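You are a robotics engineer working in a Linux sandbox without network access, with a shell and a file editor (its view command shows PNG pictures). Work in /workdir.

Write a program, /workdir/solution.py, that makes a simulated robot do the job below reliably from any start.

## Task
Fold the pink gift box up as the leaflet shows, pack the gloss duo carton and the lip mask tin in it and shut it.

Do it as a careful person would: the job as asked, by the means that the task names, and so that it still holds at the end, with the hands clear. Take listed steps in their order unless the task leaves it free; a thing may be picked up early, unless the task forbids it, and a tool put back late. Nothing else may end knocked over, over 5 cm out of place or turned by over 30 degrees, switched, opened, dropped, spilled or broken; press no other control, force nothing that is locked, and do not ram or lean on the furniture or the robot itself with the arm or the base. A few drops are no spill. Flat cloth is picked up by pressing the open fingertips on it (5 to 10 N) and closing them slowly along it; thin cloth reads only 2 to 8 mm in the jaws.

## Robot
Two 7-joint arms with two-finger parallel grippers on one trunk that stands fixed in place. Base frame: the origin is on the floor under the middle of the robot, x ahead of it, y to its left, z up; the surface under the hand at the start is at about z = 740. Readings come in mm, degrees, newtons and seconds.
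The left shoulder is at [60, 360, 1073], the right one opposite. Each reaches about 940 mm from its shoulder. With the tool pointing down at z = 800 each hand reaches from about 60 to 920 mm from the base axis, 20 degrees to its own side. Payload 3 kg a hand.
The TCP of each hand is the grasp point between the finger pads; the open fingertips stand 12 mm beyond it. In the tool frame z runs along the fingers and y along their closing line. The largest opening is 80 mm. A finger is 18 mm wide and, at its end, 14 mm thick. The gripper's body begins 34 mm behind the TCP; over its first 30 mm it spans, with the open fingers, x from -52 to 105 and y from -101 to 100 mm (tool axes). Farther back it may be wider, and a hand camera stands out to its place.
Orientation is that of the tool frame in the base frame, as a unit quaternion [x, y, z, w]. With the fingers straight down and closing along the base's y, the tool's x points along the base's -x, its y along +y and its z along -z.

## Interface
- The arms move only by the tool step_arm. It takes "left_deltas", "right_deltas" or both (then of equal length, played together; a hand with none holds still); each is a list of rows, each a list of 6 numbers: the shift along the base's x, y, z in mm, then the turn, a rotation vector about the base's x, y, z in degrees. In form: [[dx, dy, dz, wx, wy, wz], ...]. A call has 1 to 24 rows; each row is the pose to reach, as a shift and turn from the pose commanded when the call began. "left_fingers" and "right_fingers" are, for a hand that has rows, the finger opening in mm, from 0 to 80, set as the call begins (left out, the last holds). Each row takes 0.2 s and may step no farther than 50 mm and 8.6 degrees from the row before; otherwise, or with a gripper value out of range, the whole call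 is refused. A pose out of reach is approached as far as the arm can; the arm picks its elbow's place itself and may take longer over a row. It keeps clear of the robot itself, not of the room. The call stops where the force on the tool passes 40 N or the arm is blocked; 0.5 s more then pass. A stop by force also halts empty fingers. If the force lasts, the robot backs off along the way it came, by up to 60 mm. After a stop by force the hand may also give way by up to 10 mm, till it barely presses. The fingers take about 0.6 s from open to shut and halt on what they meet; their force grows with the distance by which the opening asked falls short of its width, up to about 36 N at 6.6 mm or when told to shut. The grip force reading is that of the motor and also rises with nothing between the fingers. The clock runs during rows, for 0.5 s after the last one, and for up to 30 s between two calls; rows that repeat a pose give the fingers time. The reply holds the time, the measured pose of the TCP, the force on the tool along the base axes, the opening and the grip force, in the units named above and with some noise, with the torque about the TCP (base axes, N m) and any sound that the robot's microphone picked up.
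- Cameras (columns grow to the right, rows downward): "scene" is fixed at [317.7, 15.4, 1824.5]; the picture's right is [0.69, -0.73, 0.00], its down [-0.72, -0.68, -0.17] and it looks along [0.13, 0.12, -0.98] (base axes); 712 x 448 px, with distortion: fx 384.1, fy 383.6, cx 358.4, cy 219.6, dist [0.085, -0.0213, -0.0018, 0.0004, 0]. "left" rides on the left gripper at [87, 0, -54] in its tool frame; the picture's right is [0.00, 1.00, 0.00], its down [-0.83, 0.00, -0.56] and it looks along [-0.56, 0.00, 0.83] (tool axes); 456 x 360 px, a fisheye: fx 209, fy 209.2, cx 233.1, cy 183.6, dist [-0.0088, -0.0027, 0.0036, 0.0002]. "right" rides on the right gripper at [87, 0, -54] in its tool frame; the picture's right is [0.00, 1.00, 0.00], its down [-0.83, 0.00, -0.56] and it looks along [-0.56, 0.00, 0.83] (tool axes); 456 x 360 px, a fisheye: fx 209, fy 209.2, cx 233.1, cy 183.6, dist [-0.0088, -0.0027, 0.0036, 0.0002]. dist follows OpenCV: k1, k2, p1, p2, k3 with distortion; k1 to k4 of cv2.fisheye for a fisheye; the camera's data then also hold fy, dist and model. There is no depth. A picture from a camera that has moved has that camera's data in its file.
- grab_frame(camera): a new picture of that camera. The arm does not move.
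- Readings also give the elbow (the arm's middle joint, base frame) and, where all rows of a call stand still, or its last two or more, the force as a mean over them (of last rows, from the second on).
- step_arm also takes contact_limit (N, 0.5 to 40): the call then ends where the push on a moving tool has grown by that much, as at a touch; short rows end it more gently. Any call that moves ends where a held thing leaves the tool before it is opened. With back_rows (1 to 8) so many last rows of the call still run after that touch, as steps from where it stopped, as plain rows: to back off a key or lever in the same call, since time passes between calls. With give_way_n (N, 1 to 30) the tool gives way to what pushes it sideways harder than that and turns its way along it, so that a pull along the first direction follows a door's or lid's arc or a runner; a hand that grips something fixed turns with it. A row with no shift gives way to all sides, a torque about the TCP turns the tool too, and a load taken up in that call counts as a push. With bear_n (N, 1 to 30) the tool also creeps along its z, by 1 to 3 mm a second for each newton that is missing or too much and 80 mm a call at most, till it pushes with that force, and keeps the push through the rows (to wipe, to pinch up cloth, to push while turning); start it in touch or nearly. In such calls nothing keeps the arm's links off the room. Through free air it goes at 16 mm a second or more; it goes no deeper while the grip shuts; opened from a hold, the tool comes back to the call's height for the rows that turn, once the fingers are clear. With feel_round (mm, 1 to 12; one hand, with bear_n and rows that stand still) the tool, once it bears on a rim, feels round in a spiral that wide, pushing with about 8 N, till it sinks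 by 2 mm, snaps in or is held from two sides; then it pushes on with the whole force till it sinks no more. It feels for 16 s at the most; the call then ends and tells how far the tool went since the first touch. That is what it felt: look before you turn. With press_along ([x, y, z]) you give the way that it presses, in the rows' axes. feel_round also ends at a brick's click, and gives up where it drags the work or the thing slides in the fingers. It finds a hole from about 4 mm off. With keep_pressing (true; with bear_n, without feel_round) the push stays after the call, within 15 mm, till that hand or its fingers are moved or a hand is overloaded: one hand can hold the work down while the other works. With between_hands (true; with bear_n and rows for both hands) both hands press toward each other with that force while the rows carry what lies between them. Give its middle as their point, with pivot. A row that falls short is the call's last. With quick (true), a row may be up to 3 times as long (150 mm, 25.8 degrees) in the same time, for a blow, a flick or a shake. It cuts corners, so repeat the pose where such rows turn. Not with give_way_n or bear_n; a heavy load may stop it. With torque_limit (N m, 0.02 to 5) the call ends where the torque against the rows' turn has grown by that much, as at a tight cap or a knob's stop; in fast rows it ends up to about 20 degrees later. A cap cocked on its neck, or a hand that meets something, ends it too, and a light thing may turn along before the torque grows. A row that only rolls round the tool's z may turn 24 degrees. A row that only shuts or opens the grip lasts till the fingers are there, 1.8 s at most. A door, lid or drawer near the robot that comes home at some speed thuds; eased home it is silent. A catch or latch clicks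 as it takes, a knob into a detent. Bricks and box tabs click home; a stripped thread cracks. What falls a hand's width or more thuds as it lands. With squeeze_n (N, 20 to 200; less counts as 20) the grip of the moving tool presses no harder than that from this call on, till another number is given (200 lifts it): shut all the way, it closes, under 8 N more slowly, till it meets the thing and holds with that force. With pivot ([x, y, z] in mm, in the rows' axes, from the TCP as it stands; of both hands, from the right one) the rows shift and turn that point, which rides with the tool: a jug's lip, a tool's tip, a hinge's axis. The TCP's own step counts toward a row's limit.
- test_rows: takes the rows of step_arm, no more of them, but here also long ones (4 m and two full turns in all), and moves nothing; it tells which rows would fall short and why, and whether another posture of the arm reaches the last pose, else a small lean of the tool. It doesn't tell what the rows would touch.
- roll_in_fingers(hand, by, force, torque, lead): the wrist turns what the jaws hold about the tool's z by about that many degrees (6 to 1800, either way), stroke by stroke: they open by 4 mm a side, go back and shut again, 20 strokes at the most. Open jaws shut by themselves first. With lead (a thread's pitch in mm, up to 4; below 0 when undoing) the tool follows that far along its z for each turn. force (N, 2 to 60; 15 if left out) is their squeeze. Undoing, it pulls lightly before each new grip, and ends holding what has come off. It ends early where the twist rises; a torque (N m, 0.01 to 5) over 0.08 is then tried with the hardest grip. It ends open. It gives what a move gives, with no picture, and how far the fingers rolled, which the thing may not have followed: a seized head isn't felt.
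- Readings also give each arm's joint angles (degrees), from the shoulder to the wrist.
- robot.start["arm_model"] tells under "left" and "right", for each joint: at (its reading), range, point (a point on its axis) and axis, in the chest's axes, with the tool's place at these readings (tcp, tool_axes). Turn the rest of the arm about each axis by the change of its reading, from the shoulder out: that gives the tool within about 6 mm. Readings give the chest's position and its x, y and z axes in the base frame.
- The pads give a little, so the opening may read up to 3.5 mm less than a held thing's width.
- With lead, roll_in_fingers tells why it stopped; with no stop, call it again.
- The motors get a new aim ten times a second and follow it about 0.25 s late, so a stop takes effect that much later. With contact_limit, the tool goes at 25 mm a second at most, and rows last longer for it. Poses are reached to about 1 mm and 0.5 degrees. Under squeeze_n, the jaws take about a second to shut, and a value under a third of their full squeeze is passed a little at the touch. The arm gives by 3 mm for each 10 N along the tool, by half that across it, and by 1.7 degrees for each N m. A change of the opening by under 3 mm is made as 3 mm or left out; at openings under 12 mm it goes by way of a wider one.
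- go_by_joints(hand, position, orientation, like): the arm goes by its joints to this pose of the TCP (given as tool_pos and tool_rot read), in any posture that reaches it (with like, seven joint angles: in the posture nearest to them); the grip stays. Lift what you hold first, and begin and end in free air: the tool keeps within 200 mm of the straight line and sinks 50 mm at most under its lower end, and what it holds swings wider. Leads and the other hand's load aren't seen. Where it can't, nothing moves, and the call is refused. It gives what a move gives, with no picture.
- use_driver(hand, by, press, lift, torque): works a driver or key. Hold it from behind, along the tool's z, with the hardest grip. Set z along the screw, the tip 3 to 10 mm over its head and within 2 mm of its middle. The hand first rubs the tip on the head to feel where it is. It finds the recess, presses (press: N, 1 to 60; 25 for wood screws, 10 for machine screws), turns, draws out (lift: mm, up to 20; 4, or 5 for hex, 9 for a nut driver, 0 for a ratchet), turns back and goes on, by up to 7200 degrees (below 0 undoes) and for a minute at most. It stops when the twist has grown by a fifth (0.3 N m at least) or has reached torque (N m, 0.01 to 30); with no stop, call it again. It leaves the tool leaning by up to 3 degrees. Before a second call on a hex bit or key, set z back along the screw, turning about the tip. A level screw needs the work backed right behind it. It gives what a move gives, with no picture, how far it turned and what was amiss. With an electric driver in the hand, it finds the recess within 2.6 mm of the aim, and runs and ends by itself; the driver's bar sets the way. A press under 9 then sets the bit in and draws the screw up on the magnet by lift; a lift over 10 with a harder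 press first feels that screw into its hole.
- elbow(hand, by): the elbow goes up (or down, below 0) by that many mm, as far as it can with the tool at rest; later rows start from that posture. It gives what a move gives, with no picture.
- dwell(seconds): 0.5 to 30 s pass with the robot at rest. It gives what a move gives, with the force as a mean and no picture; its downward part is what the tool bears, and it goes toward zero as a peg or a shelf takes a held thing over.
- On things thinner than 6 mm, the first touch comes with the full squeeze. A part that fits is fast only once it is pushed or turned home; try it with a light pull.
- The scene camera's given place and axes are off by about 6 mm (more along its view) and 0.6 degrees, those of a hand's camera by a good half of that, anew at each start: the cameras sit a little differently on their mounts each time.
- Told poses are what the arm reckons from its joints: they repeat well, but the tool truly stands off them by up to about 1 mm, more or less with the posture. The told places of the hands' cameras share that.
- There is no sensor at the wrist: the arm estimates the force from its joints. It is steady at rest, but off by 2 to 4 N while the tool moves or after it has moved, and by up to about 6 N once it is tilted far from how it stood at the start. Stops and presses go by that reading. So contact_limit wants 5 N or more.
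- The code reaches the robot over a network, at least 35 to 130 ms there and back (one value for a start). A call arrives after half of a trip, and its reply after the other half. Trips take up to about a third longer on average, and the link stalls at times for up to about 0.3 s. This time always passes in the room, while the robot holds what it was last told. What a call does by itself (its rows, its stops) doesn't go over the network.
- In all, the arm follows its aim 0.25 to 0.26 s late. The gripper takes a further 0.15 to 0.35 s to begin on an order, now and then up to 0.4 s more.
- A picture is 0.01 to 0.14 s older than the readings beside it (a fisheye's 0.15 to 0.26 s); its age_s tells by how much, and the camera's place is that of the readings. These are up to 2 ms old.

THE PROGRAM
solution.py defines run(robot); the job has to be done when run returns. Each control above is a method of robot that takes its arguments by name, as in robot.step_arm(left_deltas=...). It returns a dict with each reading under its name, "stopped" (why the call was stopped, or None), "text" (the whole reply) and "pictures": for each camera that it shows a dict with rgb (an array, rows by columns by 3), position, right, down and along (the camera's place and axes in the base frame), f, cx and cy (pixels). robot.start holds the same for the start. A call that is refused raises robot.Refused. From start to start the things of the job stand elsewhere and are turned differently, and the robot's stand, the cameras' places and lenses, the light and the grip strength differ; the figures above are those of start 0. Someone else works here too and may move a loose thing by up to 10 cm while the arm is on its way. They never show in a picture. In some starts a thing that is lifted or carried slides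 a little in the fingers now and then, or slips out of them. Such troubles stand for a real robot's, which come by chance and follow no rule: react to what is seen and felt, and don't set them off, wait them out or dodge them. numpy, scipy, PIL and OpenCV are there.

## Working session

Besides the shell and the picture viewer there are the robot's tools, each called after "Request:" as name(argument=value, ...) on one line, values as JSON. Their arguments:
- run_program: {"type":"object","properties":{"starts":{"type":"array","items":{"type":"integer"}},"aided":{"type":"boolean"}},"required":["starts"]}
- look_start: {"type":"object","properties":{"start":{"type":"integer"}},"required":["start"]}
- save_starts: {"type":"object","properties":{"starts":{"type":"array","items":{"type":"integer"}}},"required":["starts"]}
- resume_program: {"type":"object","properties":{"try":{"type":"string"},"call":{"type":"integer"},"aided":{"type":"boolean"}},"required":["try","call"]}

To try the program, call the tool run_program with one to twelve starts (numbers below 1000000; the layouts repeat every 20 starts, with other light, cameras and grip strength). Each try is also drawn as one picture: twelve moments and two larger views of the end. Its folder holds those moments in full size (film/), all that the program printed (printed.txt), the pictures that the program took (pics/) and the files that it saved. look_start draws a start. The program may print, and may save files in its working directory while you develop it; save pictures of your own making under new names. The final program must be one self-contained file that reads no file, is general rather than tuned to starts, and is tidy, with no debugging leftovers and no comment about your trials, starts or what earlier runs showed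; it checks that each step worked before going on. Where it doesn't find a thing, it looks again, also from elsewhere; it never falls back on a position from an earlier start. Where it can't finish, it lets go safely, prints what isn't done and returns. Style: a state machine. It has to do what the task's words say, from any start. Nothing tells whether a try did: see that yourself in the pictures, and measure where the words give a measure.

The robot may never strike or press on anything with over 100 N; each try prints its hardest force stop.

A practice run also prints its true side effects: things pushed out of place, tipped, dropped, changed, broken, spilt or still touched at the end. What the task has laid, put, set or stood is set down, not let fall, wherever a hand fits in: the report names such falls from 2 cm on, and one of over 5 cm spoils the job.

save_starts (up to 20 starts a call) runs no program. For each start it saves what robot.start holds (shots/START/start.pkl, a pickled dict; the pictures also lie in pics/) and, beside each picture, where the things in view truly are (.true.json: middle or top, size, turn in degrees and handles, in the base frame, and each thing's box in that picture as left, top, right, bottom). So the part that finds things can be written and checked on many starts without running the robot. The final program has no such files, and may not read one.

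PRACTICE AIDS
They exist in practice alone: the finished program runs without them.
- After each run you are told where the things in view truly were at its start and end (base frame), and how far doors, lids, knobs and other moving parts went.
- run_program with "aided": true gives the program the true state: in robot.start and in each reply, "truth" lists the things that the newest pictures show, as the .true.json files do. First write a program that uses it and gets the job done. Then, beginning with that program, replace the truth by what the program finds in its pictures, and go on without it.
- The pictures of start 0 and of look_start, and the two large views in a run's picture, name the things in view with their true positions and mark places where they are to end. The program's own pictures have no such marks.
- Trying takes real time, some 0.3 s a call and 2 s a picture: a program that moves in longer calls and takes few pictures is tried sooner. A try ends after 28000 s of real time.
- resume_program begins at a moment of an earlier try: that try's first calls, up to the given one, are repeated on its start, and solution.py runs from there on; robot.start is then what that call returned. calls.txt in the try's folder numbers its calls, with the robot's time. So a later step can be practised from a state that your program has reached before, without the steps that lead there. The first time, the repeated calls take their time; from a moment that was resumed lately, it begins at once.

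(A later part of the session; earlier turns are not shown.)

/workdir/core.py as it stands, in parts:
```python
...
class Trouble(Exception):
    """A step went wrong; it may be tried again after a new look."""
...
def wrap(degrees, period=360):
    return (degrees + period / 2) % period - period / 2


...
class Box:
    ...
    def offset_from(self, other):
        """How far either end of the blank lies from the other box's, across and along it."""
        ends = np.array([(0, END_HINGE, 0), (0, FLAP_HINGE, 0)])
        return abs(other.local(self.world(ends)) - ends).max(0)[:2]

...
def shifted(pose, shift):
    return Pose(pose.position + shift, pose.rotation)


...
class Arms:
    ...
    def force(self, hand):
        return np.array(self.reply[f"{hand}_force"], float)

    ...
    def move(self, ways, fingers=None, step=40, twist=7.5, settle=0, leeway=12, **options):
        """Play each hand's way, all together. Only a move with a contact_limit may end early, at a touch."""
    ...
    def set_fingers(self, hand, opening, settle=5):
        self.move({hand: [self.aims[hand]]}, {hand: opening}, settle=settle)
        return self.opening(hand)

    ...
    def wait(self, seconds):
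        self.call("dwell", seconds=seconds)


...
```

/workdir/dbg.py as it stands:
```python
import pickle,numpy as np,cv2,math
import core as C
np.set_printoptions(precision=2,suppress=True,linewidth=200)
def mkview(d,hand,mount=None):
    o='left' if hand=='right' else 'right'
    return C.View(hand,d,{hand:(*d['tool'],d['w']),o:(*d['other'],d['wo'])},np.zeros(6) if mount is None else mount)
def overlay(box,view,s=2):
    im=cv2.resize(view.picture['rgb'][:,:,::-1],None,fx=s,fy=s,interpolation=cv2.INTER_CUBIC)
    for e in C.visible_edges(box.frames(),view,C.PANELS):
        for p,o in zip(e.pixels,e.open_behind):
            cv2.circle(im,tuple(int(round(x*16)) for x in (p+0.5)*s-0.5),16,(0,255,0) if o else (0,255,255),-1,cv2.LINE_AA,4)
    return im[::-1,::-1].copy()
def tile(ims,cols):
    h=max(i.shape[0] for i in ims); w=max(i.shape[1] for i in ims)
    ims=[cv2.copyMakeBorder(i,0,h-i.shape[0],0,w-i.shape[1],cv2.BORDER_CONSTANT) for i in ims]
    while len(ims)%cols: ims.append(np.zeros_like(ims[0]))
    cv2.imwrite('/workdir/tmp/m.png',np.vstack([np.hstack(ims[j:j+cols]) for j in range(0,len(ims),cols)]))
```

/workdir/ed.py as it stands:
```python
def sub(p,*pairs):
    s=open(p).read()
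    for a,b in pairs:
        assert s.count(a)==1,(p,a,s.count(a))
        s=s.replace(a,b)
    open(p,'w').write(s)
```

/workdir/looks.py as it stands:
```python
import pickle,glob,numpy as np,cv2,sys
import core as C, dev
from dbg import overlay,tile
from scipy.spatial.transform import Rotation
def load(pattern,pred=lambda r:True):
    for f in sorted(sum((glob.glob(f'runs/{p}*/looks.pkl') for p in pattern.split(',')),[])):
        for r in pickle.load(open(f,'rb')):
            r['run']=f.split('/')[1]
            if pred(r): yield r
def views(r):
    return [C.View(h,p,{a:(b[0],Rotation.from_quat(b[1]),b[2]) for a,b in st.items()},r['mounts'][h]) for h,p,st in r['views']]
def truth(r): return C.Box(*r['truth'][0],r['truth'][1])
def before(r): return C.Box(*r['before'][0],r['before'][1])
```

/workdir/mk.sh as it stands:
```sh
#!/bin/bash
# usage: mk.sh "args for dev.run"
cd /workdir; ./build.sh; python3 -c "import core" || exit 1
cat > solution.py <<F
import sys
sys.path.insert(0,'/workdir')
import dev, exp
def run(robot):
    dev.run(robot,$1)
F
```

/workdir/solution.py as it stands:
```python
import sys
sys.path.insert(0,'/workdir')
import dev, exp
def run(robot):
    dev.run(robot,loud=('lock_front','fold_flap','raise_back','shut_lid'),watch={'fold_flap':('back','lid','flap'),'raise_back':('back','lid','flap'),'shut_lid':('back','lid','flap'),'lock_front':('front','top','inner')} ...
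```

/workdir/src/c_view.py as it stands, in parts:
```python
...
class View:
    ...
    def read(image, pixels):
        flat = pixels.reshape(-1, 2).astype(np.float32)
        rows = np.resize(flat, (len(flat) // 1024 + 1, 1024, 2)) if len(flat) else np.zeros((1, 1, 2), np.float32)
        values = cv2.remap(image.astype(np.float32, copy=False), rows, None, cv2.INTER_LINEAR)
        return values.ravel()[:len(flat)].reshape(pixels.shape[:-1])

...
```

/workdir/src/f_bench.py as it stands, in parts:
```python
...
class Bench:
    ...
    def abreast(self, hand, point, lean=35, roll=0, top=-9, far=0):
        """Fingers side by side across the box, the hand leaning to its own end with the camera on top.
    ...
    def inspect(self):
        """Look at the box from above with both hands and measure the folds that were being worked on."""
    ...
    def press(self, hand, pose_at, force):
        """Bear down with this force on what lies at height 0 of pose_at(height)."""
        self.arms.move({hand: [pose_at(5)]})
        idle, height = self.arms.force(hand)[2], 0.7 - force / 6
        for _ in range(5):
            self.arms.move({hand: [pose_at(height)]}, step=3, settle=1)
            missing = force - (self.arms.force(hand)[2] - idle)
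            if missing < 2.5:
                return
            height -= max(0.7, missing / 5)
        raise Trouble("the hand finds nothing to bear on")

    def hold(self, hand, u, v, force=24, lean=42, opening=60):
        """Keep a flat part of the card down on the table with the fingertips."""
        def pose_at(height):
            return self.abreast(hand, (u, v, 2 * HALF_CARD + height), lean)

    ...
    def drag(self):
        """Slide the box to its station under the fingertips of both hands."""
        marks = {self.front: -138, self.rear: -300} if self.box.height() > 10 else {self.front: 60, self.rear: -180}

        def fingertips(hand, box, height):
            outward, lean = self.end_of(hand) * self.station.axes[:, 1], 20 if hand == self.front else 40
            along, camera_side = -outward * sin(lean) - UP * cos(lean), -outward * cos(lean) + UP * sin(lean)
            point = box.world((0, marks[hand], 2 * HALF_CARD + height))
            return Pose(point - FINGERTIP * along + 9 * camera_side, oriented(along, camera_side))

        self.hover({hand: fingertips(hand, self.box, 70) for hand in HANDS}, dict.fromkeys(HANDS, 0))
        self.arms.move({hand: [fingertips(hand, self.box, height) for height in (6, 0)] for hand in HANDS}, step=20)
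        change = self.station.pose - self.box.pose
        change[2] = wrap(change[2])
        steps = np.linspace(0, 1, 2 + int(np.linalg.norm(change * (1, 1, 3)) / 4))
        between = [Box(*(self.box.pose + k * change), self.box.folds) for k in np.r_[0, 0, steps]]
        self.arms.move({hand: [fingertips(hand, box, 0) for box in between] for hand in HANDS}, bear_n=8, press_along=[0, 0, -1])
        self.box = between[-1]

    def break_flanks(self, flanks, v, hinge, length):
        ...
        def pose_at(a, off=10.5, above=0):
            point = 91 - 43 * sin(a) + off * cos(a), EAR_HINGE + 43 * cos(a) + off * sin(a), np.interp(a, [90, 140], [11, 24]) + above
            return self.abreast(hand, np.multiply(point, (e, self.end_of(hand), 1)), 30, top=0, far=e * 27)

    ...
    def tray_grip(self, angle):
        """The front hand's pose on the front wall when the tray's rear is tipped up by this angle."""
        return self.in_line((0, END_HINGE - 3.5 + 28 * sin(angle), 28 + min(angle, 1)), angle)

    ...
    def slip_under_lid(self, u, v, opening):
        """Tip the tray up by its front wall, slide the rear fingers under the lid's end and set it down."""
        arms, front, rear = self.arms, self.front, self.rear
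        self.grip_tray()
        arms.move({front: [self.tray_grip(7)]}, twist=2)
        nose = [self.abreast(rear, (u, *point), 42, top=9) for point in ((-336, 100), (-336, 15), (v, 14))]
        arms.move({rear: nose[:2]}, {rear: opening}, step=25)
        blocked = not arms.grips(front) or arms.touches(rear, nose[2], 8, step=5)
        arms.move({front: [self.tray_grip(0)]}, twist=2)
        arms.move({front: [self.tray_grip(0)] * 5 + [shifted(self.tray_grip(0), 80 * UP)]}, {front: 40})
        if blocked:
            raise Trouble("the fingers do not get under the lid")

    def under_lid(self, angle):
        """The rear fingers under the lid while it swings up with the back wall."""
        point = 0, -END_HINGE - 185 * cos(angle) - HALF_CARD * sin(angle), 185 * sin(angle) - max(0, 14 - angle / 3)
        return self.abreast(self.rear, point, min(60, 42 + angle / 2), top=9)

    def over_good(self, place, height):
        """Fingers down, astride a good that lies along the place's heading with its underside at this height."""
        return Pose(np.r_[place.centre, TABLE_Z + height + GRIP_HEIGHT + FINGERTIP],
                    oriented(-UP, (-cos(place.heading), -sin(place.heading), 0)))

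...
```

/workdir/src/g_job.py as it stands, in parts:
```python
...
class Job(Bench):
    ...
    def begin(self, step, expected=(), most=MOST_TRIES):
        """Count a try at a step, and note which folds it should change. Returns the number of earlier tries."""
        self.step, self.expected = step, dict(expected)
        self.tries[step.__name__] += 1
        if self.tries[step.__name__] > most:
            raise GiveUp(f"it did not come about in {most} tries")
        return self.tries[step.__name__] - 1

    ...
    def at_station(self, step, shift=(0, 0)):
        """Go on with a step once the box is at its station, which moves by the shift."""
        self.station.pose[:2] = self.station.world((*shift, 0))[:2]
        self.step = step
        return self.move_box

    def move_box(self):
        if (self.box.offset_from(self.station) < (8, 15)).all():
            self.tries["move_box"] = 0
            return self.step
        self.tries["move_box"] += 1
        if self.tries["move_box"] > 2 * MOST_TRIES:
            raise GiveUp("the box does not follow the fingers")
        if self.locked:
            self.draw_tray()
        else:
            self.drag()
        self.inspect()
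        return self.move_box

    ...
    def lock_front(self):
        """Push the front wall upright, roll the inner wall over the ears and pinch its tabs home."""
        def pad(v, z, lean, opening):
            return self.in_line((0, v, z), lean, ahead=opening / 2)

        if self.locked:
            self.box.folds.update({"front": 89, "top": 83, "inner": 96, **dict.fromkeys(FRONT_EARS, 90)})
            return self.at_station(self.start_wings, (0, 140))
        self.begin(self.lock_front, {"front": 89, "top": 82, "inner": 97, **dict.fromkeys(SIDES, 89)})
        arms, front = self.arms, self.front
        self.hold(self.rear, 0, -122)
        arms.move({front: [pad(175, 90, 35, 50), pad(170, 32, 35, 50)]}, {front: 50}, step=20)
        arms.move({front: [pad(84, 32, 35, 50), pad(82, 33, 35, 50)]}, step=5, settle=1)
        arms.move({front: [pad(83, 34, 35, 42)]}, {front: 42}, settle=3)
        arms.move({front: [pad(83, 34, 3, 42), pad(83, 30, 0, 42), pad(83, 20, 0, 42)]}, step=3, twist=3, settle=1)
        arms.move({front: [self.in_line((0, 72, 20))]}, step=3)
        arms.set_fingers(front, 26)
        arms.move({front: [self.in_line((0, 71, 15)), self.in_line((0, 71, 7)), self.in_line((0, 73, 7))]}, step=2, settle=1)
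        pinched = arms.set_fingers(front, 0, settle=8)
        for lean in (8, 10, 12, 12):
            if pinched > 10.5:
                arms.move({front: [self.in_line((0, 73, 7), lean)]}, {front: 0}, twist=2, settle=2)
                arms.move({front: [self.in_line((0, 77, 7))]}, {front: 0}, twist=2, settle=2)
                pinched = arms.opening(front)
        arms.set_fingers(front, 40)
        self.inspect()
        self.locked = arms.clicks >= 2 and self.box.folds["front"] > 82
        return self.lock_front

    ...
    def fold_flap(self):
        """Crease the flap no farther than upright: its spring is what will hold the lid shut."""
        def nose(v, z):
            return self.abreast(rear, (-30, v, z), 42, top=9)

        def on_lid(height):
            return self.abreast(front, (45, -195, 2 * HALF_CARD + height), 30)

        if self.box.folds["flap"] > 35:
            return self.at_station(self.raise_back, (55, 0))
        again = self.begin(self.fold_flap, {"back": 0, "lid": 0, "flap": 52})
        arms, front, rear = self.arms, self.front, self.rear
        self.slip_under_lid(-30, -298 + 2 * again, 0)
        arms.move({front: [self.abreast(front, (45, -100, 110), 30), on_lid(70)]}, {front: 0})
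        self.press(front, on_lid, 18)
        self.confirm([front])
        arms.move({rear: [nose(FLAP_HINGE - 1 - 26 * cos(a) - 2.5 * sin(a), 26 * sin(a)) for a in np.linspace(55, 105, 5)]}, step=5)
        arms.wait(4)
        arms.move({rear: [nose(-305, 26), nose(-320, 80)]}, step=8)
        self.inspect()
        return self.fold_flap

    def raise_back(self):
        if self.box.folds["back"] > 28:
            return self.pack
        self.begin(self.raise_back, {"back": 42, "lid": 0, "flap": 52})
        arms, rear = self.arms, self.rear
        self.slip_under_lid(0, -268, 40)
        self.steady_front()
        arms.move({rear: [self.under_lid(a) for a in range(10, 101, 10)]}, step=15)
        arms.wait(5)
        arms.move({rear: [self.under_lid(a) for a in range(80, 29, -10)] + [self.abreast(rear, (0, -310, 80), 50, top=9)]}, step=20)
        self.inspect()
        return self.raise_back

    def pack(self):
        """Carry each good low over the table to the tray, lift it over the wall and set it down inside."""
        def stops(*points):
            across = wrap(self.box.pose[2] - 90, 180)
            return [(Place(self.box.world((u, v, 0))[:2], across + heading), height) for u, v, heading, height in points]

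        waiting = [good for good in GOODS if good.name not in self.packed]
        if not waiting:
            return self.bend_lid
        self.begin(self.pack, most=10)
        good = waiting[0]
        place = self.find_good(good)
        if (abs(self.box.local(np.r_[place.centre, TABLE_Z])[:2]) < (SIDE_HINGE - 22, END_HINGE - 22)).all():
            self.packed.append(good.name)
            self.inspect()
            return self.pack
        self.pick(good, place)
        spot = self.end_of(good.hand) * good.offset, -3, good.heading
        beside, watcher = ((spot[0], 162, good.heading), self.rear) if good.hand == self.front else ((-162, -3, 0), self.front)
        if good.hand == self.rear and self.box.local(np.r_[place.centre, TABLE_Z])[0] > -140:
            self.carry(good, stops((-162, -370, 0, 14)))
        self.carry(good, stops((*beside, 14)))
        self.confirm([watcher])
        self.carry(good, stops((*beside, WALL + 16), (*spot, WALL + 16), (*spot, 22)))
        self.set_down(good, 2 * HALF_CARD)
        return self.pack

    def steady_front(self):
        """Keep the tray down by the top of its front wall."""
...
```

```bash
cd /workdir && awk '/fold_flap/{p=1} /  636 err/{exit} p' runs/069_start3/log.txt | cut -c1-150
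```

```text
[458] t=585 fold_flap (517,-170,-91)
     459 F (1,77,101) (0,-1,0) w40 g0 L (27,-256,151) (-4,1,2) w80 g0 B=-0 L=0 P=0 (0,2) t0
     463 F (-1,78,27) (1,0,-1) w40 g0 B=-0 L=0 P=0 (0,1) t0
     466 F (-1,78,28) (1,0,0) w10 g24 B=-0 L=-0 P=0 (0,0) t0
     469 F (-1,81,29) (0,-1,1) w10 g23 B=-0 L=-0 P=0 (-1,1) t6
     472 L (-30,-341,9) (0,2,1) w0 g13 B=-1 L=-0 P=0 (0,1) t6
     475 L (-30,-303,8) (-1,0,0) w0 g13 B=-1 L=-0 P=0 (0,1) t6
     478 F (0,77,28) (0,1,0) w10 g23 B=5 L=5 P=0 (0,-1) t0
     481 F (-1,78,107) (0,-2,-1) w40 g0 B=3 L=3 P=0 (0,3) t1
     484 F (44,-204,77) (-1,0,0) w0 g16 B=2 L=2 P=0 (0,8) t1
     487 F (45,-203,14) (0,-1,7) w0 g16 L (-30,-303,8) (-2,1,-1) w0 g14 B=-0 L=5 P=11 (2,9) t0
     490 F (46,-203,9) (0,-2,12) w0 g16 B=-0 L=1 P=27 (2,9) t0
     493 F (45,-204,8) (-2,-1,15) w0 g16 B=-0 L=0 P=31 (2,9) t0
     496 F (45,-204,8) (-3,-1,20) w0 g16 B=-0 L=0 P=31 (2,9) t0
     499 B=-0 L=0 P=31 (2,9) t0
     502 B=-0 L=0 P=31 (2,9) t0
!! 504 fold_flap: the hand finds nothing to bear on [1177, 730]
     504 B=-0 L=0 P=31 (2,9) t0
[506] t=615 recover (517,-171,-92)
  510 err[-0.4  1.5  0.8] moved 11 B=-3/-0 L=4/0 P=17/13
[510] t=621 fold_flap (520,-182,-90)
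     511 F (-1,77,91) (0,0,-1) w40 g0 L (34,-263,152) (-3,0,2) w80 g0 B=-0 L=0 P=13 (0,1) t0
     515 F (-1,77,28) (0,-1,0) w40 g0 B=-0 L=0 P=13 (0,1) t0
     518 F (-1,77,28) (0,-1,0) w10 g23 B=-0 L=-0 P=13 (0,-2) t0
     521 F (-1,80,29) (0,-1,-1) w10 g23 B=-0 L=-0 P=13 (-1,-1) t7
     524 L (-29,-342,10) (-2,0,2) w0 g18 B=-1 L=-0 P=13 (0,-1) t7
     527 L (-29,-301,9) (-3,1,1) w0 g18 B=-1 L=-0 P=13 (-1,-1) t7
     530 F (0,77,28) (-1,-1,0) w10 g23 B=4 L=4 P=14 (0,-1) t0
     533 F (0,77,108) (-1,0,0) w40 g0 B=3 L=3 P=14 (0,2) t0
     536 F (45,-204,77) (1,-1,0) w0 g16 B=2 L=2 P=14 (0,8) t0
     539 F (45,-204,13) (-1,-3,4) w0 g16 B=0 L=3 P=20 (2,10) t0
     542 F (45,-204,8) (-1,-2,9) w0 g16 L (-29,-302,8) (-2,0,-3) w0 g18 B=-0 L=0 P=31 (2,10) t0
     545 F (45,-204,8) (-3,0,13) w0 g16 B=-0 L=0 P=33 (2,10) t0
     548 F (46,-204,8) (-2,-2,16) w0 g16 B=-0 L=0 P=33 (2,10) t0
     551 B=-0 L=0 P=33 (2,10) t0
     554 F (46,-204,8) (-3,0,20) w0 g16 B=-0 L=0 P=33 (2,10) t0
  557 err[-1.   1.7 -0.7] moved 9 P=17/33
     558 L (-29,-284,20) (-3,-4,-1) w0 g18 B=-0 L=0 P=93 (1,2) t0
     561 B=-0 L=0 P=94 (1,2) t0
     564 L (-30,-326,75) (-3,1,2) w0 g18 B=-0 L=0 P=53 (1,2) t0
     567 F (30,183,152) (1,-1,2) w80 g0 L (30,-254,152) (-1,1,3) w80 g0 B=-0 L=0 P=53 (1,2) t0
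  571 err[-0.5  1.5  0.1] moved 3 B=-2/-0 L=3/0 P=51/53
[571] t=669 move_box (521,-191,-90)
[581] t=687 raise_back (574,-168,-89)
     582 F (0,77,100) (-1,-1,0) w40 g0 L (34,-251,152) (-2,1,1) w80 g0 B=-0 L=0 P=53 (0,2) t0
     586 F (-1,77,28) (0,0,-1) w40 g0 B=-0 L=0 P=53 (0,2) t0
     589 F (-1,77,28) (1,-1,-1) w10 g23 B=-0 L=0 P=53 (0,-1) t0
     592 F (0,80,29) (0,0,0) w10 g23 B=-0 L=-0 P=53 (1,0) t7
     595 L (0,-342,9) (-4,0,2) w40 g0 B=-1 L=-0 P=53 (0,0) t6
     598 L (0,-274,9) (-2,1,1) w40 g0 B=-1 L=-0 P=53 (0,0) t6
     601 F (0,78,28) (1,2,0) w10 g23 B=4 L=4 P=55 (1,0) t0
     604 F (0,77,108) (1,-1,0) w40 g0 B=3 L=3 P=53 (1,5) t1
     607 F (0,101,135) (0,-2,0) w60 g0 B=3 L=2 P=53 (1,7) t0
     610 F (0,76,94) (1,-4,1) w60 g0 B=3 L=2 P=53 (1,9) t0
  613 err[ 0.6  3.2 -0.1] moved 6 
     614 F (-1,75,60) (1,-3,2) w60 g0 B=3 L=2 P=53 (-1,4) t0
     617 F (0,74,56) (-2,-3,14) w60 g0 B=3 L=2 P=53 (-1,4) t0
     620 F (0,76,52) (1,-1,1) w60 g0 L (1,-98,177) (-3,-3,1) w40 g0 B=1 L=-2 P=68 (0,56) t42
     623 F (0,79,53) (1,4,2) w60 g0 L (3,-61,180) (-2,-13,13) w40 g0 B=-1 L=-7 P=105 (0,65) t49
     626 F (0,80,52) (0,6,2) w60 g0 L (3,-60,180) (-2,-11,11) w40 g0 B=-1 L=-7 P=105 (1,67) t49
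     629 F (-1,75,52) (1,-4,2) w60 g0 L (0,-315,74) (-1,2,2) w40 g0 B=-0 L=0 P=60 (-1,41) t0
     632 F (29,183,151) (0,-3,1) w80 g0 L (30,-414,153) (-3,3,0) w80 g0 B=-0 L=0 P=60 (-1,41) t0
```

```bash
cd /workdir && python3 - <<'E'
from looks import *
for run in ('069_start14','069_start3','067','064'):
    prev=None
    for r in load(run,lambda r:r['state']=='move_box' and 'truth' in r and r['n']<100):
        b=np.array(r['before'][0]); t=np.array(r['after'][0])
        if prev is not None and np.abs(b-prev)[:2].max()>1e-6:
            w=lambda d:np.r_[d[:2],C.wrap(d[2])]
            print(run,r['n'],'asked',w(b-prev),'got',w(t-prev))
        prev=t
J=pickle.load(open('runs/069_start14/joints.pkl','rb'))
for n,h,q,p,e,f in J:
    if 39<=n<=51: print(n,h[0],np.array(p),np.array(f))
E
```

```text
069_start14 45 asked [-62.22 -62.81 -30.49] got [-48.9  -58.78 -19.57]
069_start14 53 asked [-13.11  -4.16 -11.01] got [-6.77 -3.84 -4.58]
069_start14 61 asked [-6.42 -0.66 -6.5 ] got [-2.79 -1.01 -2.26]
069_start14 69 asked [-3.7  -0.07 -4.41] got [-1.11 -0.53 -1.21]
069_start14 77 asked [-2.61  0.19 -3.36] got [-0.68 -0.51 -0.96]
069_start14 85 asked [-1.61  0.12 -2.55] got [-0.88 -0.95 -0.87]
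069_start14 93 asked [-0.77  0.56 -1.74] got [-0.23 -0.4  -0.49]
069_start3 46 asked [-6.23 47.3  17.49] got [-6.27 42.89 12.07]
069_start3 54 asked [-0.06  4.85  5.54] got [-1.02  4.79  3.15]
069_start3 62 asked [0.43 0.05 2.4 ] got [0.2  0.48 0.79]
067 57 asked [-5.8  47.94 17.37] got [-6.52 43.63 12.11]
067 65 asked [0.24 5.48 5.39] got [-1.3   5.32  3.05]
067 73 asked [1.67 0.8  2.37] got [0.77 0.99 0.86]
064 39 asked [   1.9  -100.56   -9.83] got [  8.18 -83.2   -6.6 ]
064 47 asked [ -6.52 -16.7   -3.19] got [ -4.93 -13.2   -1.9 ]
40 l [587.6 140.  757.3] [0.  0.2 0.9]
40 r [709.6 -63.1 758.9] [-0.9  1.9  2.4]
41 l [566.  107.6 757.2] [2.1 2.8 6.3]
41 r [ 612.5 -125.9  758.4] [3.6 2.9 8.2]
42 l [555.8  85.7 756.7] [1.6 3.2 7.4]
42 r [ 555.7 -151.6  758.5] [5.8 4.3 6.9]
43 l [585.4 221.2 898.4] [-0.8 -0.8 -0.2]
43 r [ 584.1 -232.5  897.6] [ 0.4  3.3 -0.9]
46 l [557.3  87.2 824.9] [-1.8 -0.6  0.4]
46 r [ 602.1 -143.   824.4] [-0.6  1.2 -0.9]
49 l [557.6  89.  757.1] [-1.8 -0.1  1.1]
49 r [ 603.8 -143.8  758.7] [-0.6  1.6  2.8]
50 l [556.4  86.1 756.9] [-0.7  0.9  7.3]
50 r [ 558.8 -151.2  758.4] [6.7 2.7 6.6]
51 l [584.8 222.3 897.7] [-1.8  1.7  0.1]
51 r [ 583.9 -233.1  896.6] [-0.4  2.7  0. ]
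```

```bash
cd /workdir && python3 - <<'E'
from ed import sub
sub('src/f_bench.py',
('''        self.arms.move({hand: [pose_at(5)]})
        idle, height = self.arms.force(hand)[2], 0.7 - force / 6
        for _ in range(5):
            self.arms.move({hand: [pose_at(height)]}, step=3, settle=1)
            missing = force - (self.arms.force(hand)[2] - idle)
            if missing < 2.5:
                return
            height -= max(0.7, missing / 5)
        raise Trouble("the hand finds nothing to bear on")
''','''        self.arms.move({hand: [pose_at(5)]})
        idle, height = min(self.arms.force(hand)[2], 3), 0.7 - force / 5
        for _ in range(5):
            self.arms.move({hand: [pose_at(height)]}, step=3, settle=1)
            missing = force - (self.arms.force(hand)[2] - idle)
            if missing < 2.5:
                break
            height -= missing / 4
        if missing > force / 2:
            raise Trouble("the hand finds nothing to bear on")
'''),
('''        """Slide the box to its station under the fingertips of both hands."""''','''        """Slide the box to its station under the fingertips of both hands, which slip and so go a little farther."""'''),
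('''for k in np.r_[0, 0, steps]]''','''for k in np.r_[0, 0, steps][:, None] * (1.2, 1.1, 1.5)]'''),
("np.linalg.norm(change * (1, 1, 3)) / 4","np.linalg.norm(change * (1, 1, 4)) / 4"),
("        self.box = between[-1]\n","        self.box.pose += change\n"),
('''        arms.move({front: [self.tray_grip(0)] * 5 + [shifted(self.tray_grip(0), 80 * UP)]}, {front: 40})
''',''),
('''    def over_good(''','''    def swing_lid(self, start, angle, rest):
        """Raise the lid with the rear fingers, hold it so that the back crease sets, and let it sink again."""
        arms, rear = self.arms, self.rear
        arms.move({rear: [self.under_lid(a) for a in np.r_[start:angle:10, angle]]}, step=15)
        arms.wait(5)
        away = self.abreast(rear, (0, -340, 185 * sin(rest - 18) + 15), 45, top=9)
        arms.move({rear: [self.under_lid(a) for a in np.linspace(angle, rest - 12, 7)] + [away]}, step=20)

    def over_good('''))
s=open('src/g_job.py').read()
old=s[s.index("    def raise_back(self):"):s.index("    def pack(self):")]
sub('src/g_job.py',
(old,'''    def start_back(self):
        """Raise the lid part way, short of the arm that holds the tray, so that it stays off the table."""
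        if self.box.folds["back"] > 12:
            return self.raise_back
        self.begin(self.start_back, {"back": 22, "flap": 52})
        self.slip_under_lid(0, -268, 40)
        self.swing_lid(10, 72, 22)
        self.arms.set_fingers(self.front, 40)
        self.inspect()
        return self.start_back

    def raise_back(self):
        start = self.box.folds["back"]
        if start > 33:
            return self.pack
        self.begin(self.raise_back, {"back": 42, "flap": 52})
        self.steady_front()
        self.arms.move({self.rear: [self.abreast(self.rear, (0, -345, z), 42, top=9) for z in (100, 20)]}, {self.rear: 40})
        self.swing_lid(10, 100, 42)
        self.inspect()
        return self.raise_back

'''),
("self.at_station(self.raise_back, (55, 0))","self.at_station(self.start_back, (55, 0))"),
('''{"back": 0, "lid": 0, "flap": 52})''','''{"flap": 52})'''),
('''        arms.move({front: [self.abreast(front, (45, -100, 110), 30), on_lid(70)]}, {front: 0})
''','''        arms.move({front: [arms.aims[front]] * 5 + [shifted(arms.aims[front], 80 * UP)]}, {front: 40})
        arms.move({front: [self.abreast(front, (45, -100, 110), 30), on_lid(70)]}, {front: 0})
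'''),
("for lean in (8, 10, 12, 12):","for lean in [8, 10] + [12] * 14:"),
('''        arms.set_fingers(front, 40)
        self.inspect()
        self.locked''','''        if pinched > 16:
            self.expected.update(front=52, top=72, inner=40)
        arms.set_fingers(front, 40)
        self.inspect()
        self.locked'''),
('''        if (self.box.offset_from(self.station) < (8, 15)).all():''','''        if (self.box.offset_from(self.station) < np.add((6, 13), 1.5 * self.tries["move_box"])).all():'''),
)
E
./mk.sh "loud=('start_wings','start_back','raise_back','shut_lid'),watch={'start_back':('back','lid','flap'),'shut_lid':('back','lid','flap')},echo=False"
```

```text
(no output)
```

Request:
run_program(starts=[14], aided=true)

```text
start 14: the program ran to its end; ended at 757 s after 431 calls; force stops 0; side effects: none; picture: runs/070_start14/film.png
truly, at the start (base frame, mm): pink gift box middle [618.0, 93.0, 741.0], turned -150.0 degrees; gloss duo carton middle [650.0, 458.0, 749.0], turned -35.0 degrees; pink gift box inside top [619.0, 91.0, 743.0], turned -150.0 degrees; lip mask tin middle [584.0, -234.0, 749.0], turned -124.0 degrees; pink gift box right lid wing middle [633.0, -138.0, 741.0], turned to 0.0 degrees (shut 90.0, open 0.0); pink gift box inner wall middle [540.0, 227.0, 741.0], turned to 0.0 degrees (shut 90.0, open 0.0); pink gift box right back ear middle [572.0, -54.0, 741.0], turned to 0.0 degrees (shut 90.0, open 0.0); pink gift box wall top middle [552.0, 205.0, 741.0], turned to -0.0 degrees (shut 90.0, open 0.0); pink gift box lid middle [721.0, -82.0, 741.0], turned to 0.0 degrees (shut 90.0, open 0.0); pink gift box front wall middle [566.0, 183.0, 741.0], turned to -0.0 degrees (shut 90.0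, open 0.0); pink gift box lid flap middle [769.0, -164.0, 741.0], turned to 0.0 degrees (shut 90.0, open 0.0); pink gift box right front ear middle [466.0, 127.0, 741.0], turned to -0.0 degrees (shut 90.0, open 0.0); pink gift box back wall middle [671.0, 3.0, 741.0], turned to -0.0 degrees (shut 90.0, open 0.0); pink gift box left front ear middle [663.0, 243.0, 741.0], turned to -0.0 degrees (shut 90.0, open 0.0); pink gift box right side middle [520.0, 35.0, 741.0], turned to 0.0 degrees (shut 90.0, open 0.0); pink gift box left lid wing middle [812.0, -32.0, 741.0], turned to 0.0 degrees (shut 90.0, open 0.0)
truly, at the end (base frame, mm): pink gift box middle [611.0, 169.0, 741.0], turned 180.0 degrees; gloss duo carton middle [650.0, 458.0, 749.0], turned -35.0 degrees; pink gift box inside top [611.0, 167.0, 743.0], turned 180.0 degrees; lip mask tin middle [571.0, -346.0, 749.0], turned -124.0 degrees; pink gift box wall top middle [611.0, 247.0, 787.0], turned to 84.9 degrees (shut 90.0, open 0.0); pink gift box front wall middle [611.0, 251.0, 764.0], turned to 89.4 degrees (shut 90.0, open 0.0); pink gift box left front ear middle [675.0, 247.0, 765.0], turned to 89.6 degrees (shut 90.0, open 0.0); pink gift box inner wall middle [611.0, 244.0, 765.0], turned to 94.2 degrees (shut 90.0, open 0.0); pink gift box lid flap middle [611.0, -61.0, 893.0], turned to 40.4 degrees (shut 90.0, open 0.0); pink gift box right front ear middle [548.0, 247.0, 765.0], turned to 89.6 degrees (shut 90.0, open 0.0); pink gift box left side middle [703.0, 169.0, 764.0], turned to 88.9 degrees (shut 90.0, open 0.0); pink gift box lid middle [611.0, -3.0, 823.0], turned to 0.2 degrees (shut 90.0, open 0.0); pink gift box right side middle [519.0, 169.0, 764.0], turned to 88.9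 degrees (shut 90.0, open 0.0); pink gift box left lid wing middle [696.0, 7.0, 838.0], turned to 97.1 degrees (shut 90.0, open 0.0); pink gift box right lid wing middle [524.0, 7.0, 838.0], turned to 89.2 degrees (shut 90.0, open 0.0); pink gift box left back ear middle [678.0, 88.0, 764.0], turned to 85.1 degrees (shut 90.0, open 0.0)
truly, parts that move: pink gift box right lid wing turns from 90 (shut) to 0 (open) degrees: 0 at the start, 0 to 154.9 on the way, 89.2 at the end; pink gift box inner wall turns from 90 (shut) to 0 (open) degrees: 0 at the start, -2.8 to 108.1 on the way, 94.2 at the end; pink gift box right back ear turns from 90 (shut) to 0 (open) degrees: 0 at the start, -21.6 to 146.9 on the way, 84.9 at the end; pink gift box wall top turns from 90 (shut) to 0 (open) degrees: -0 at the start, -0 to 134.7 on the way, 84.9 at the end; pink gift box lid turns from 90 (shut) to 0 (open) degrees: 0 at the start, -0.5 to 12.7 on the way, 0.2 at the end; pink gift box front wall turns from 90 (shut) to 0 (open) degrees: -0 at the start, -0.1 to 90.5 on the way, 89.4 at the end; pink gift box lid flap turns from 90 (shut) to 0 (open) degrees: 0 at the start, 0 to 73.8 on the way, 40.4 at the end; pink gift box right front ear turns from 90 (shut) to 0 (open) degrees: -0 at the start, -21.3 to 149.6 on the way, 89.6 at the end
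Trouble at 'pack': the gloss duo carton is no longer under the hand
Trouble at 'pack': the gloss duo carton is no longer under the hand
Trouble at 'pack': the gloss duo carton is no longer under the hand
Trouble at 'pack': the gloss duo carton is no longer under the hand
Trouble at 'pack': the gloss duo carton is no longer under the hand
Trouble at 'pack': the gloss duo carton is no longer under the hand
Trouble at 'pack': the gloss duo carton is no longer under the hand
Trouble at 'pack': the gloss duo carton is no longer under the hand
Trouble at 'pack': the gloss duo carton is no longer under the hand
Trouble at 'pack': the gloss duo carton is no longer under the hand
431 GiveUp('it did not come about in 10 tries') [('enter', 81), ('enter', 1319), ('pack', 1227), ('begin', 960)]
```

```bash
cd /workdir; for f in runs/070*; do echo $f; cat $f/log.txt | cut -c1-140; done
```

```text
runs/070_start14
[0] t=0 survey (0,0,90)
[15] t=15 clear_goods (618,92,120)
[36] t=53 move_box (618,92,120)
[45] t=70 start_sides (560,28,90)
  56 err[-0.7 -0.3 -0. ] moved 17 sn=13/15 sf=18/20
[56] t=87 fold_sides (572,30,91)
  80 err[-0.1  0.1 -0. ] moved 0 sn=84/83 sf=83/82
[80] t=133 fold_back_ears (574,30,91)
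  104 err[0.3 0.1 0.1] moved 2 sn=84/84 ben=83/85 sf=83/83 bef=84/85
[104] t=184 fold_front_ears (575,30,91)
  128 err[-0.6 -0.   0.1] moved 0 sn=85/84 fen=91/86 sf=82/81 fef=89/85
[128] t=233 start_roll (575,30,91)
  144 err[-0.7 -0.4  0.2] moved 2 F=-1/-0 T=15/15 I=3/2
[144] t=260 crease_roll (576,28,91)
  161 err[-0.2 -0.6  0.2] moved 1 F=4/1 T=74/77 I=4/5
[161] t=291 raise_front (577,27,91)
  179 err[-0.2 -0.7  0.3] moved 2 F=44/44 T=62/64
[179] t=324 lock_front (578,25,91)
   # 193 ['stopped in row 2 (left hand): the held thing left the toolasured o']
   # 199 ['heard: click, click']
  202 err[-0.1 -1.1  0.2] moved 1 F=88/89 T=75/81 I=97/98 sn=89/89 sf=90/89
[202] t=370 move_box (579,25,91)
[212] t=390 start_wings (556,169,90)
     213 F (95,-165,108) (0,1,-1) w80 g0 L (-95,-267,107) (-1,3,-1) w80 g0
     216 F (92,-195,17) (-1,1,-1) w80 g0 L (-91,-237,16) (0,2,0) w80 g0
     217 F (88,-195,8) (0,-1,1) w80 g0 L (-87,-237,9) (-1,1,7) w80 g0
     218 F (82,-188,11) (20,4,0) w80 g0 L (-81,-236,10) (-26,-2,10) w80 g0
     219 F (72,-189,36) (12,7,15) w80 g0 L (-70,-238,24) (-19,-2,-2) w80 g1
     220 F (92,-175,76) (-1,0,0) w80 g0 L (-92,-258,76) (0,3,-1) w80 g0
     221 F (31,185,152) (-1,0,-1) w80 g0 L (30,-255,152) (0,2,0) w80 g0
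  223 err[-0.2 -0.1  0.2] moved 3 wn=4/3 wf=30/31
     224 F (62,-195,84) (-1,1,0) w0 g25
     226 F (62,-194,13) (-1,0,-3) w0 g25
     227 F (62,-195,8) (-5,1,8) w0 g25
     228 F (62,-195,8) (-7,0,17) w0 g25
     229 F (62,-195,8) (-9,1,21) w0 g25
     230
     232 L (-96,-268,108) (0,1,0) w80 g0
     234 L (-91,-237,16) (-1,3,-1) w80 g0
     235 L (-87,-238,9) (-2,0,7) w80 g0
     236 F (67,-194,8) (3,1,20) w0 g25 L (-77,-238,10) (-17,-1,10) w80 g0
     237 F (70,-193,8) (8,2,18) w0 g25 L (-67,-238,26) (-15,-3,3) w80 g0
     238 L (-91,-258,75) (0,2,-2) w80 g0
     239 F (30,185,152) (0,2,-2) w80 g0 L (31,-255,151) (0,2,-1) w80 g0
  241 err[-0.  -1.  -0.3] moved 4 wn=15/14
[241] t=436 fold_wings (560,170,91)
  265 err[ 0.2 -1.3 -0.3] moved 6 wn=90/89 wf=97/97
[265] t=481 fold_flap (556,172,93)
  282 err[-1.3 -8.6  0.2] moved 3 P=0/31
  288 err[-0.3 -0.8 -0.4] moved 8 P=41/40
[288] t=525 move_box (558,179,93)
[298] t=543 start_back (611,169,90)
     299 F (0,78,101) (0,-2,-1) w40 g0 L (32,-254,151) (-1,3,-1) w80 g0 B=-0 L=0 P=40 (0,1) t0
     303 F (0,79,28) (0,0,-1) w40 g0 B=-0 L=0 P=40 (0,1) t0
     306 F (0,79,28) (0,0,-1) w9 g32 B=-0 L=0 P=40 (0,0) t0
     309 F (0,81,29) (-1,0,0) w9 g32 B=-0 L=-0 P=40 (0,0) t7
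     312 L (1,-343,9) (0,2,0) w40 g0 B=-1 L=-0 P=40 (0,1) t7
     315 L (1,-275,8) (-2,0,0) w40 g0 B=-1 L=0 P=40 (0,1) t7
     318 F (0,79,28) (0,0,0) w9 g32 B=6 L=5 P=42 (0,0) t0
     321 L (1,-145,168) (0,0,0) w40 g0 B=60 L=13 P=40 (0,-1) t2
     324 B=61 L=11 P=40 (0,-1) t2
     327 L (1,-347,21) (-1,3,-1) w40 g0 B=26 L=-0 P=40 (0,0) t0
     330 F (0,79,28) (0,0,1) w40 g0 B=26 L=-0 P=40 (0,0) t0
     333 F (30,185,151) (-2,-1,-1) w80 g0 L (31,-415,152) (-1,2,0) w80 g0 B=26 L=-0 P=40 (0,0) t0
  337 err[ 0.4 -0.6 -0.3] moved 1 B=26/26 P=45/40
[337] t=583 raise_back (611,168,90)
     338 F (0,102,134) (-2,0,-1) w60 g0
     339 F (0,77,94) (-1,2,-2) w60 g0
     341 F (-1,77,59) (-1,-1,0) w60 g0
     342 F (0,77,56) (-3,2,9) w60 g0
     343 F (0,77,55) (-4,2,12) w60 g1
     344 L (1,-352,13) (-2,1,1) w40 g0
     345 F (0,78,55) (-3,3,11) w60 g0 L (1,-151,166) (1,1,-3) w40 g0
     346 L (1,-56,174) (0,2,0) w40 g0
     347
     348 F (0,77,56) (-3,2,12) w60 g0 L (1,-346,83) (-1,4,-1) w40 g0
     349 F (29,185,152) (0,1,0) w80 g0 L (31,-415,151) (-1,0,0) w80 g0
  351 err[ 0.4 -0.6 -0.1] moved 1 B=42/42 P=38/40
[351] t=613 pack (611,168,90)
!! 355 pack: the gloss duo carton is no longer under the hand [1234, 891]
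     355 F (35,291,75) (0,0,0) w80 g0
[355] t=621 recover (611,168,90)
[359] t=628 pack (611,169,90)
!! 363 pack: the gloss duo carton is no longer under the hand [1234, 891]
     363 F (38,289,75) (-1,0,1) w80 g0 L (30,-415,152) (-1,2,0) w80 g0
[363] t=635 recover (611,169,90)
[367] t=642 pack (612,169,90)
!! 371 pack: the gloss duo carton is no longer under the hand [1234, 891]
     371 F (36,291,74) (0,1,-1) w80 g0
[371] t=649 recover (612,169,90)
[375] t=657 pack (611,169,90)
!! 379 pack: the gloss duo carton is no longer under the hand [1234, 891]
     379 F (36,291,76) (0,0,0) w80 g0
[379] t=663 recover (611,169,90)
[383] t=671 pack (611,168,90)
!! 387 pack: the gloss duo carton is no longer under the hand [1234, 891]
     387 F (37,290,74) (-1,0,-2) w80 g0
[387] t=678 recover (611,168,90)
[391] t=685 pack (611,168,90)
!! 395 pack: the gloss duo carton is no longer under the hand [1234, 891]
     395 F (38,291,76) (0,-1,1) w80 g0
[395] t=692 recover (611,168,90)
[399] t=700 pack (611,169,90)
!! 403 pack: the gloss duo carton is no longer under the hand [1234, 891]
     403 F (37,290,75) (0,0,2) w80 g0
[403] t=706 recover (611,169,90)
[407] t=714 pack (611,168,90)
!! 411 pack: the gloss duo carton is no longer under the hand [1234, 891]
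     411 F (36,289,76) (0,1,0) w80 g0
[411] t=721 recover (611,168,90)
[415] t=728 pack (611,169,90)
!! 419 pack: the gloss duo carton is no longer under the hand [1234, 891]
     419 F (37,290,75) (1,-1,0) w80 g0
[419] t=735 recover (611,169,90)
[423] t=743 pack (611,168,90)
!! 427 pack: the gloss duo carton is no longer under the hand [1234, 891]
     427 L (30,-415,152) (-1,3,0) w80 g0
[427] t=749 recover (611,168,90)
[431] t=757 pack (611,169,90)
     431 F (30,185,152) (0,1,0) w80 g0 L (30,-414,152) (-1,3,-1) w80 g0
```

```bash
cd /workdir && ls && wc -l src/*.py && cat build.sh mk.sh
```

```text
__pycache__
build.sh
core.py
dbg.py
dev.py
ed.py
exp.py
kin.py
lib.py
looks.py
mk.sh
mont.py
pics
pr.sh
runs
shots
solution.py
src
src_v1
start0
t_cal.py
t_edge.py
t_find.py
t_find2.py
t_fit.py
t_kin.py
t_leaf.py
t_mount.py
t_mount2.py
t_rect.py
t_shape.py
tmp
vis.py
   54 src/a_base.py
  128 src/b_model.py
  219 src/c_view.py
  120 src/d_find.py
  117 src/e_arms.py
  294 src/f_bench.py
  409 src/g_job.py
 1341 total
#!/bin/bash
cd /workdir; cat src/[a-z]_*.py > core.py
#!/bin/bash
# usage: mk.sh "args for dev.run"
cd /workdir; ./build.sh; python3 -c "import core" || exit 1
cat > solution.py <<F
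import sys
sys.path.insert(0,'/workdir')
import dev, exp
def run(robot):
    dev.run(robot,$1)
F
```

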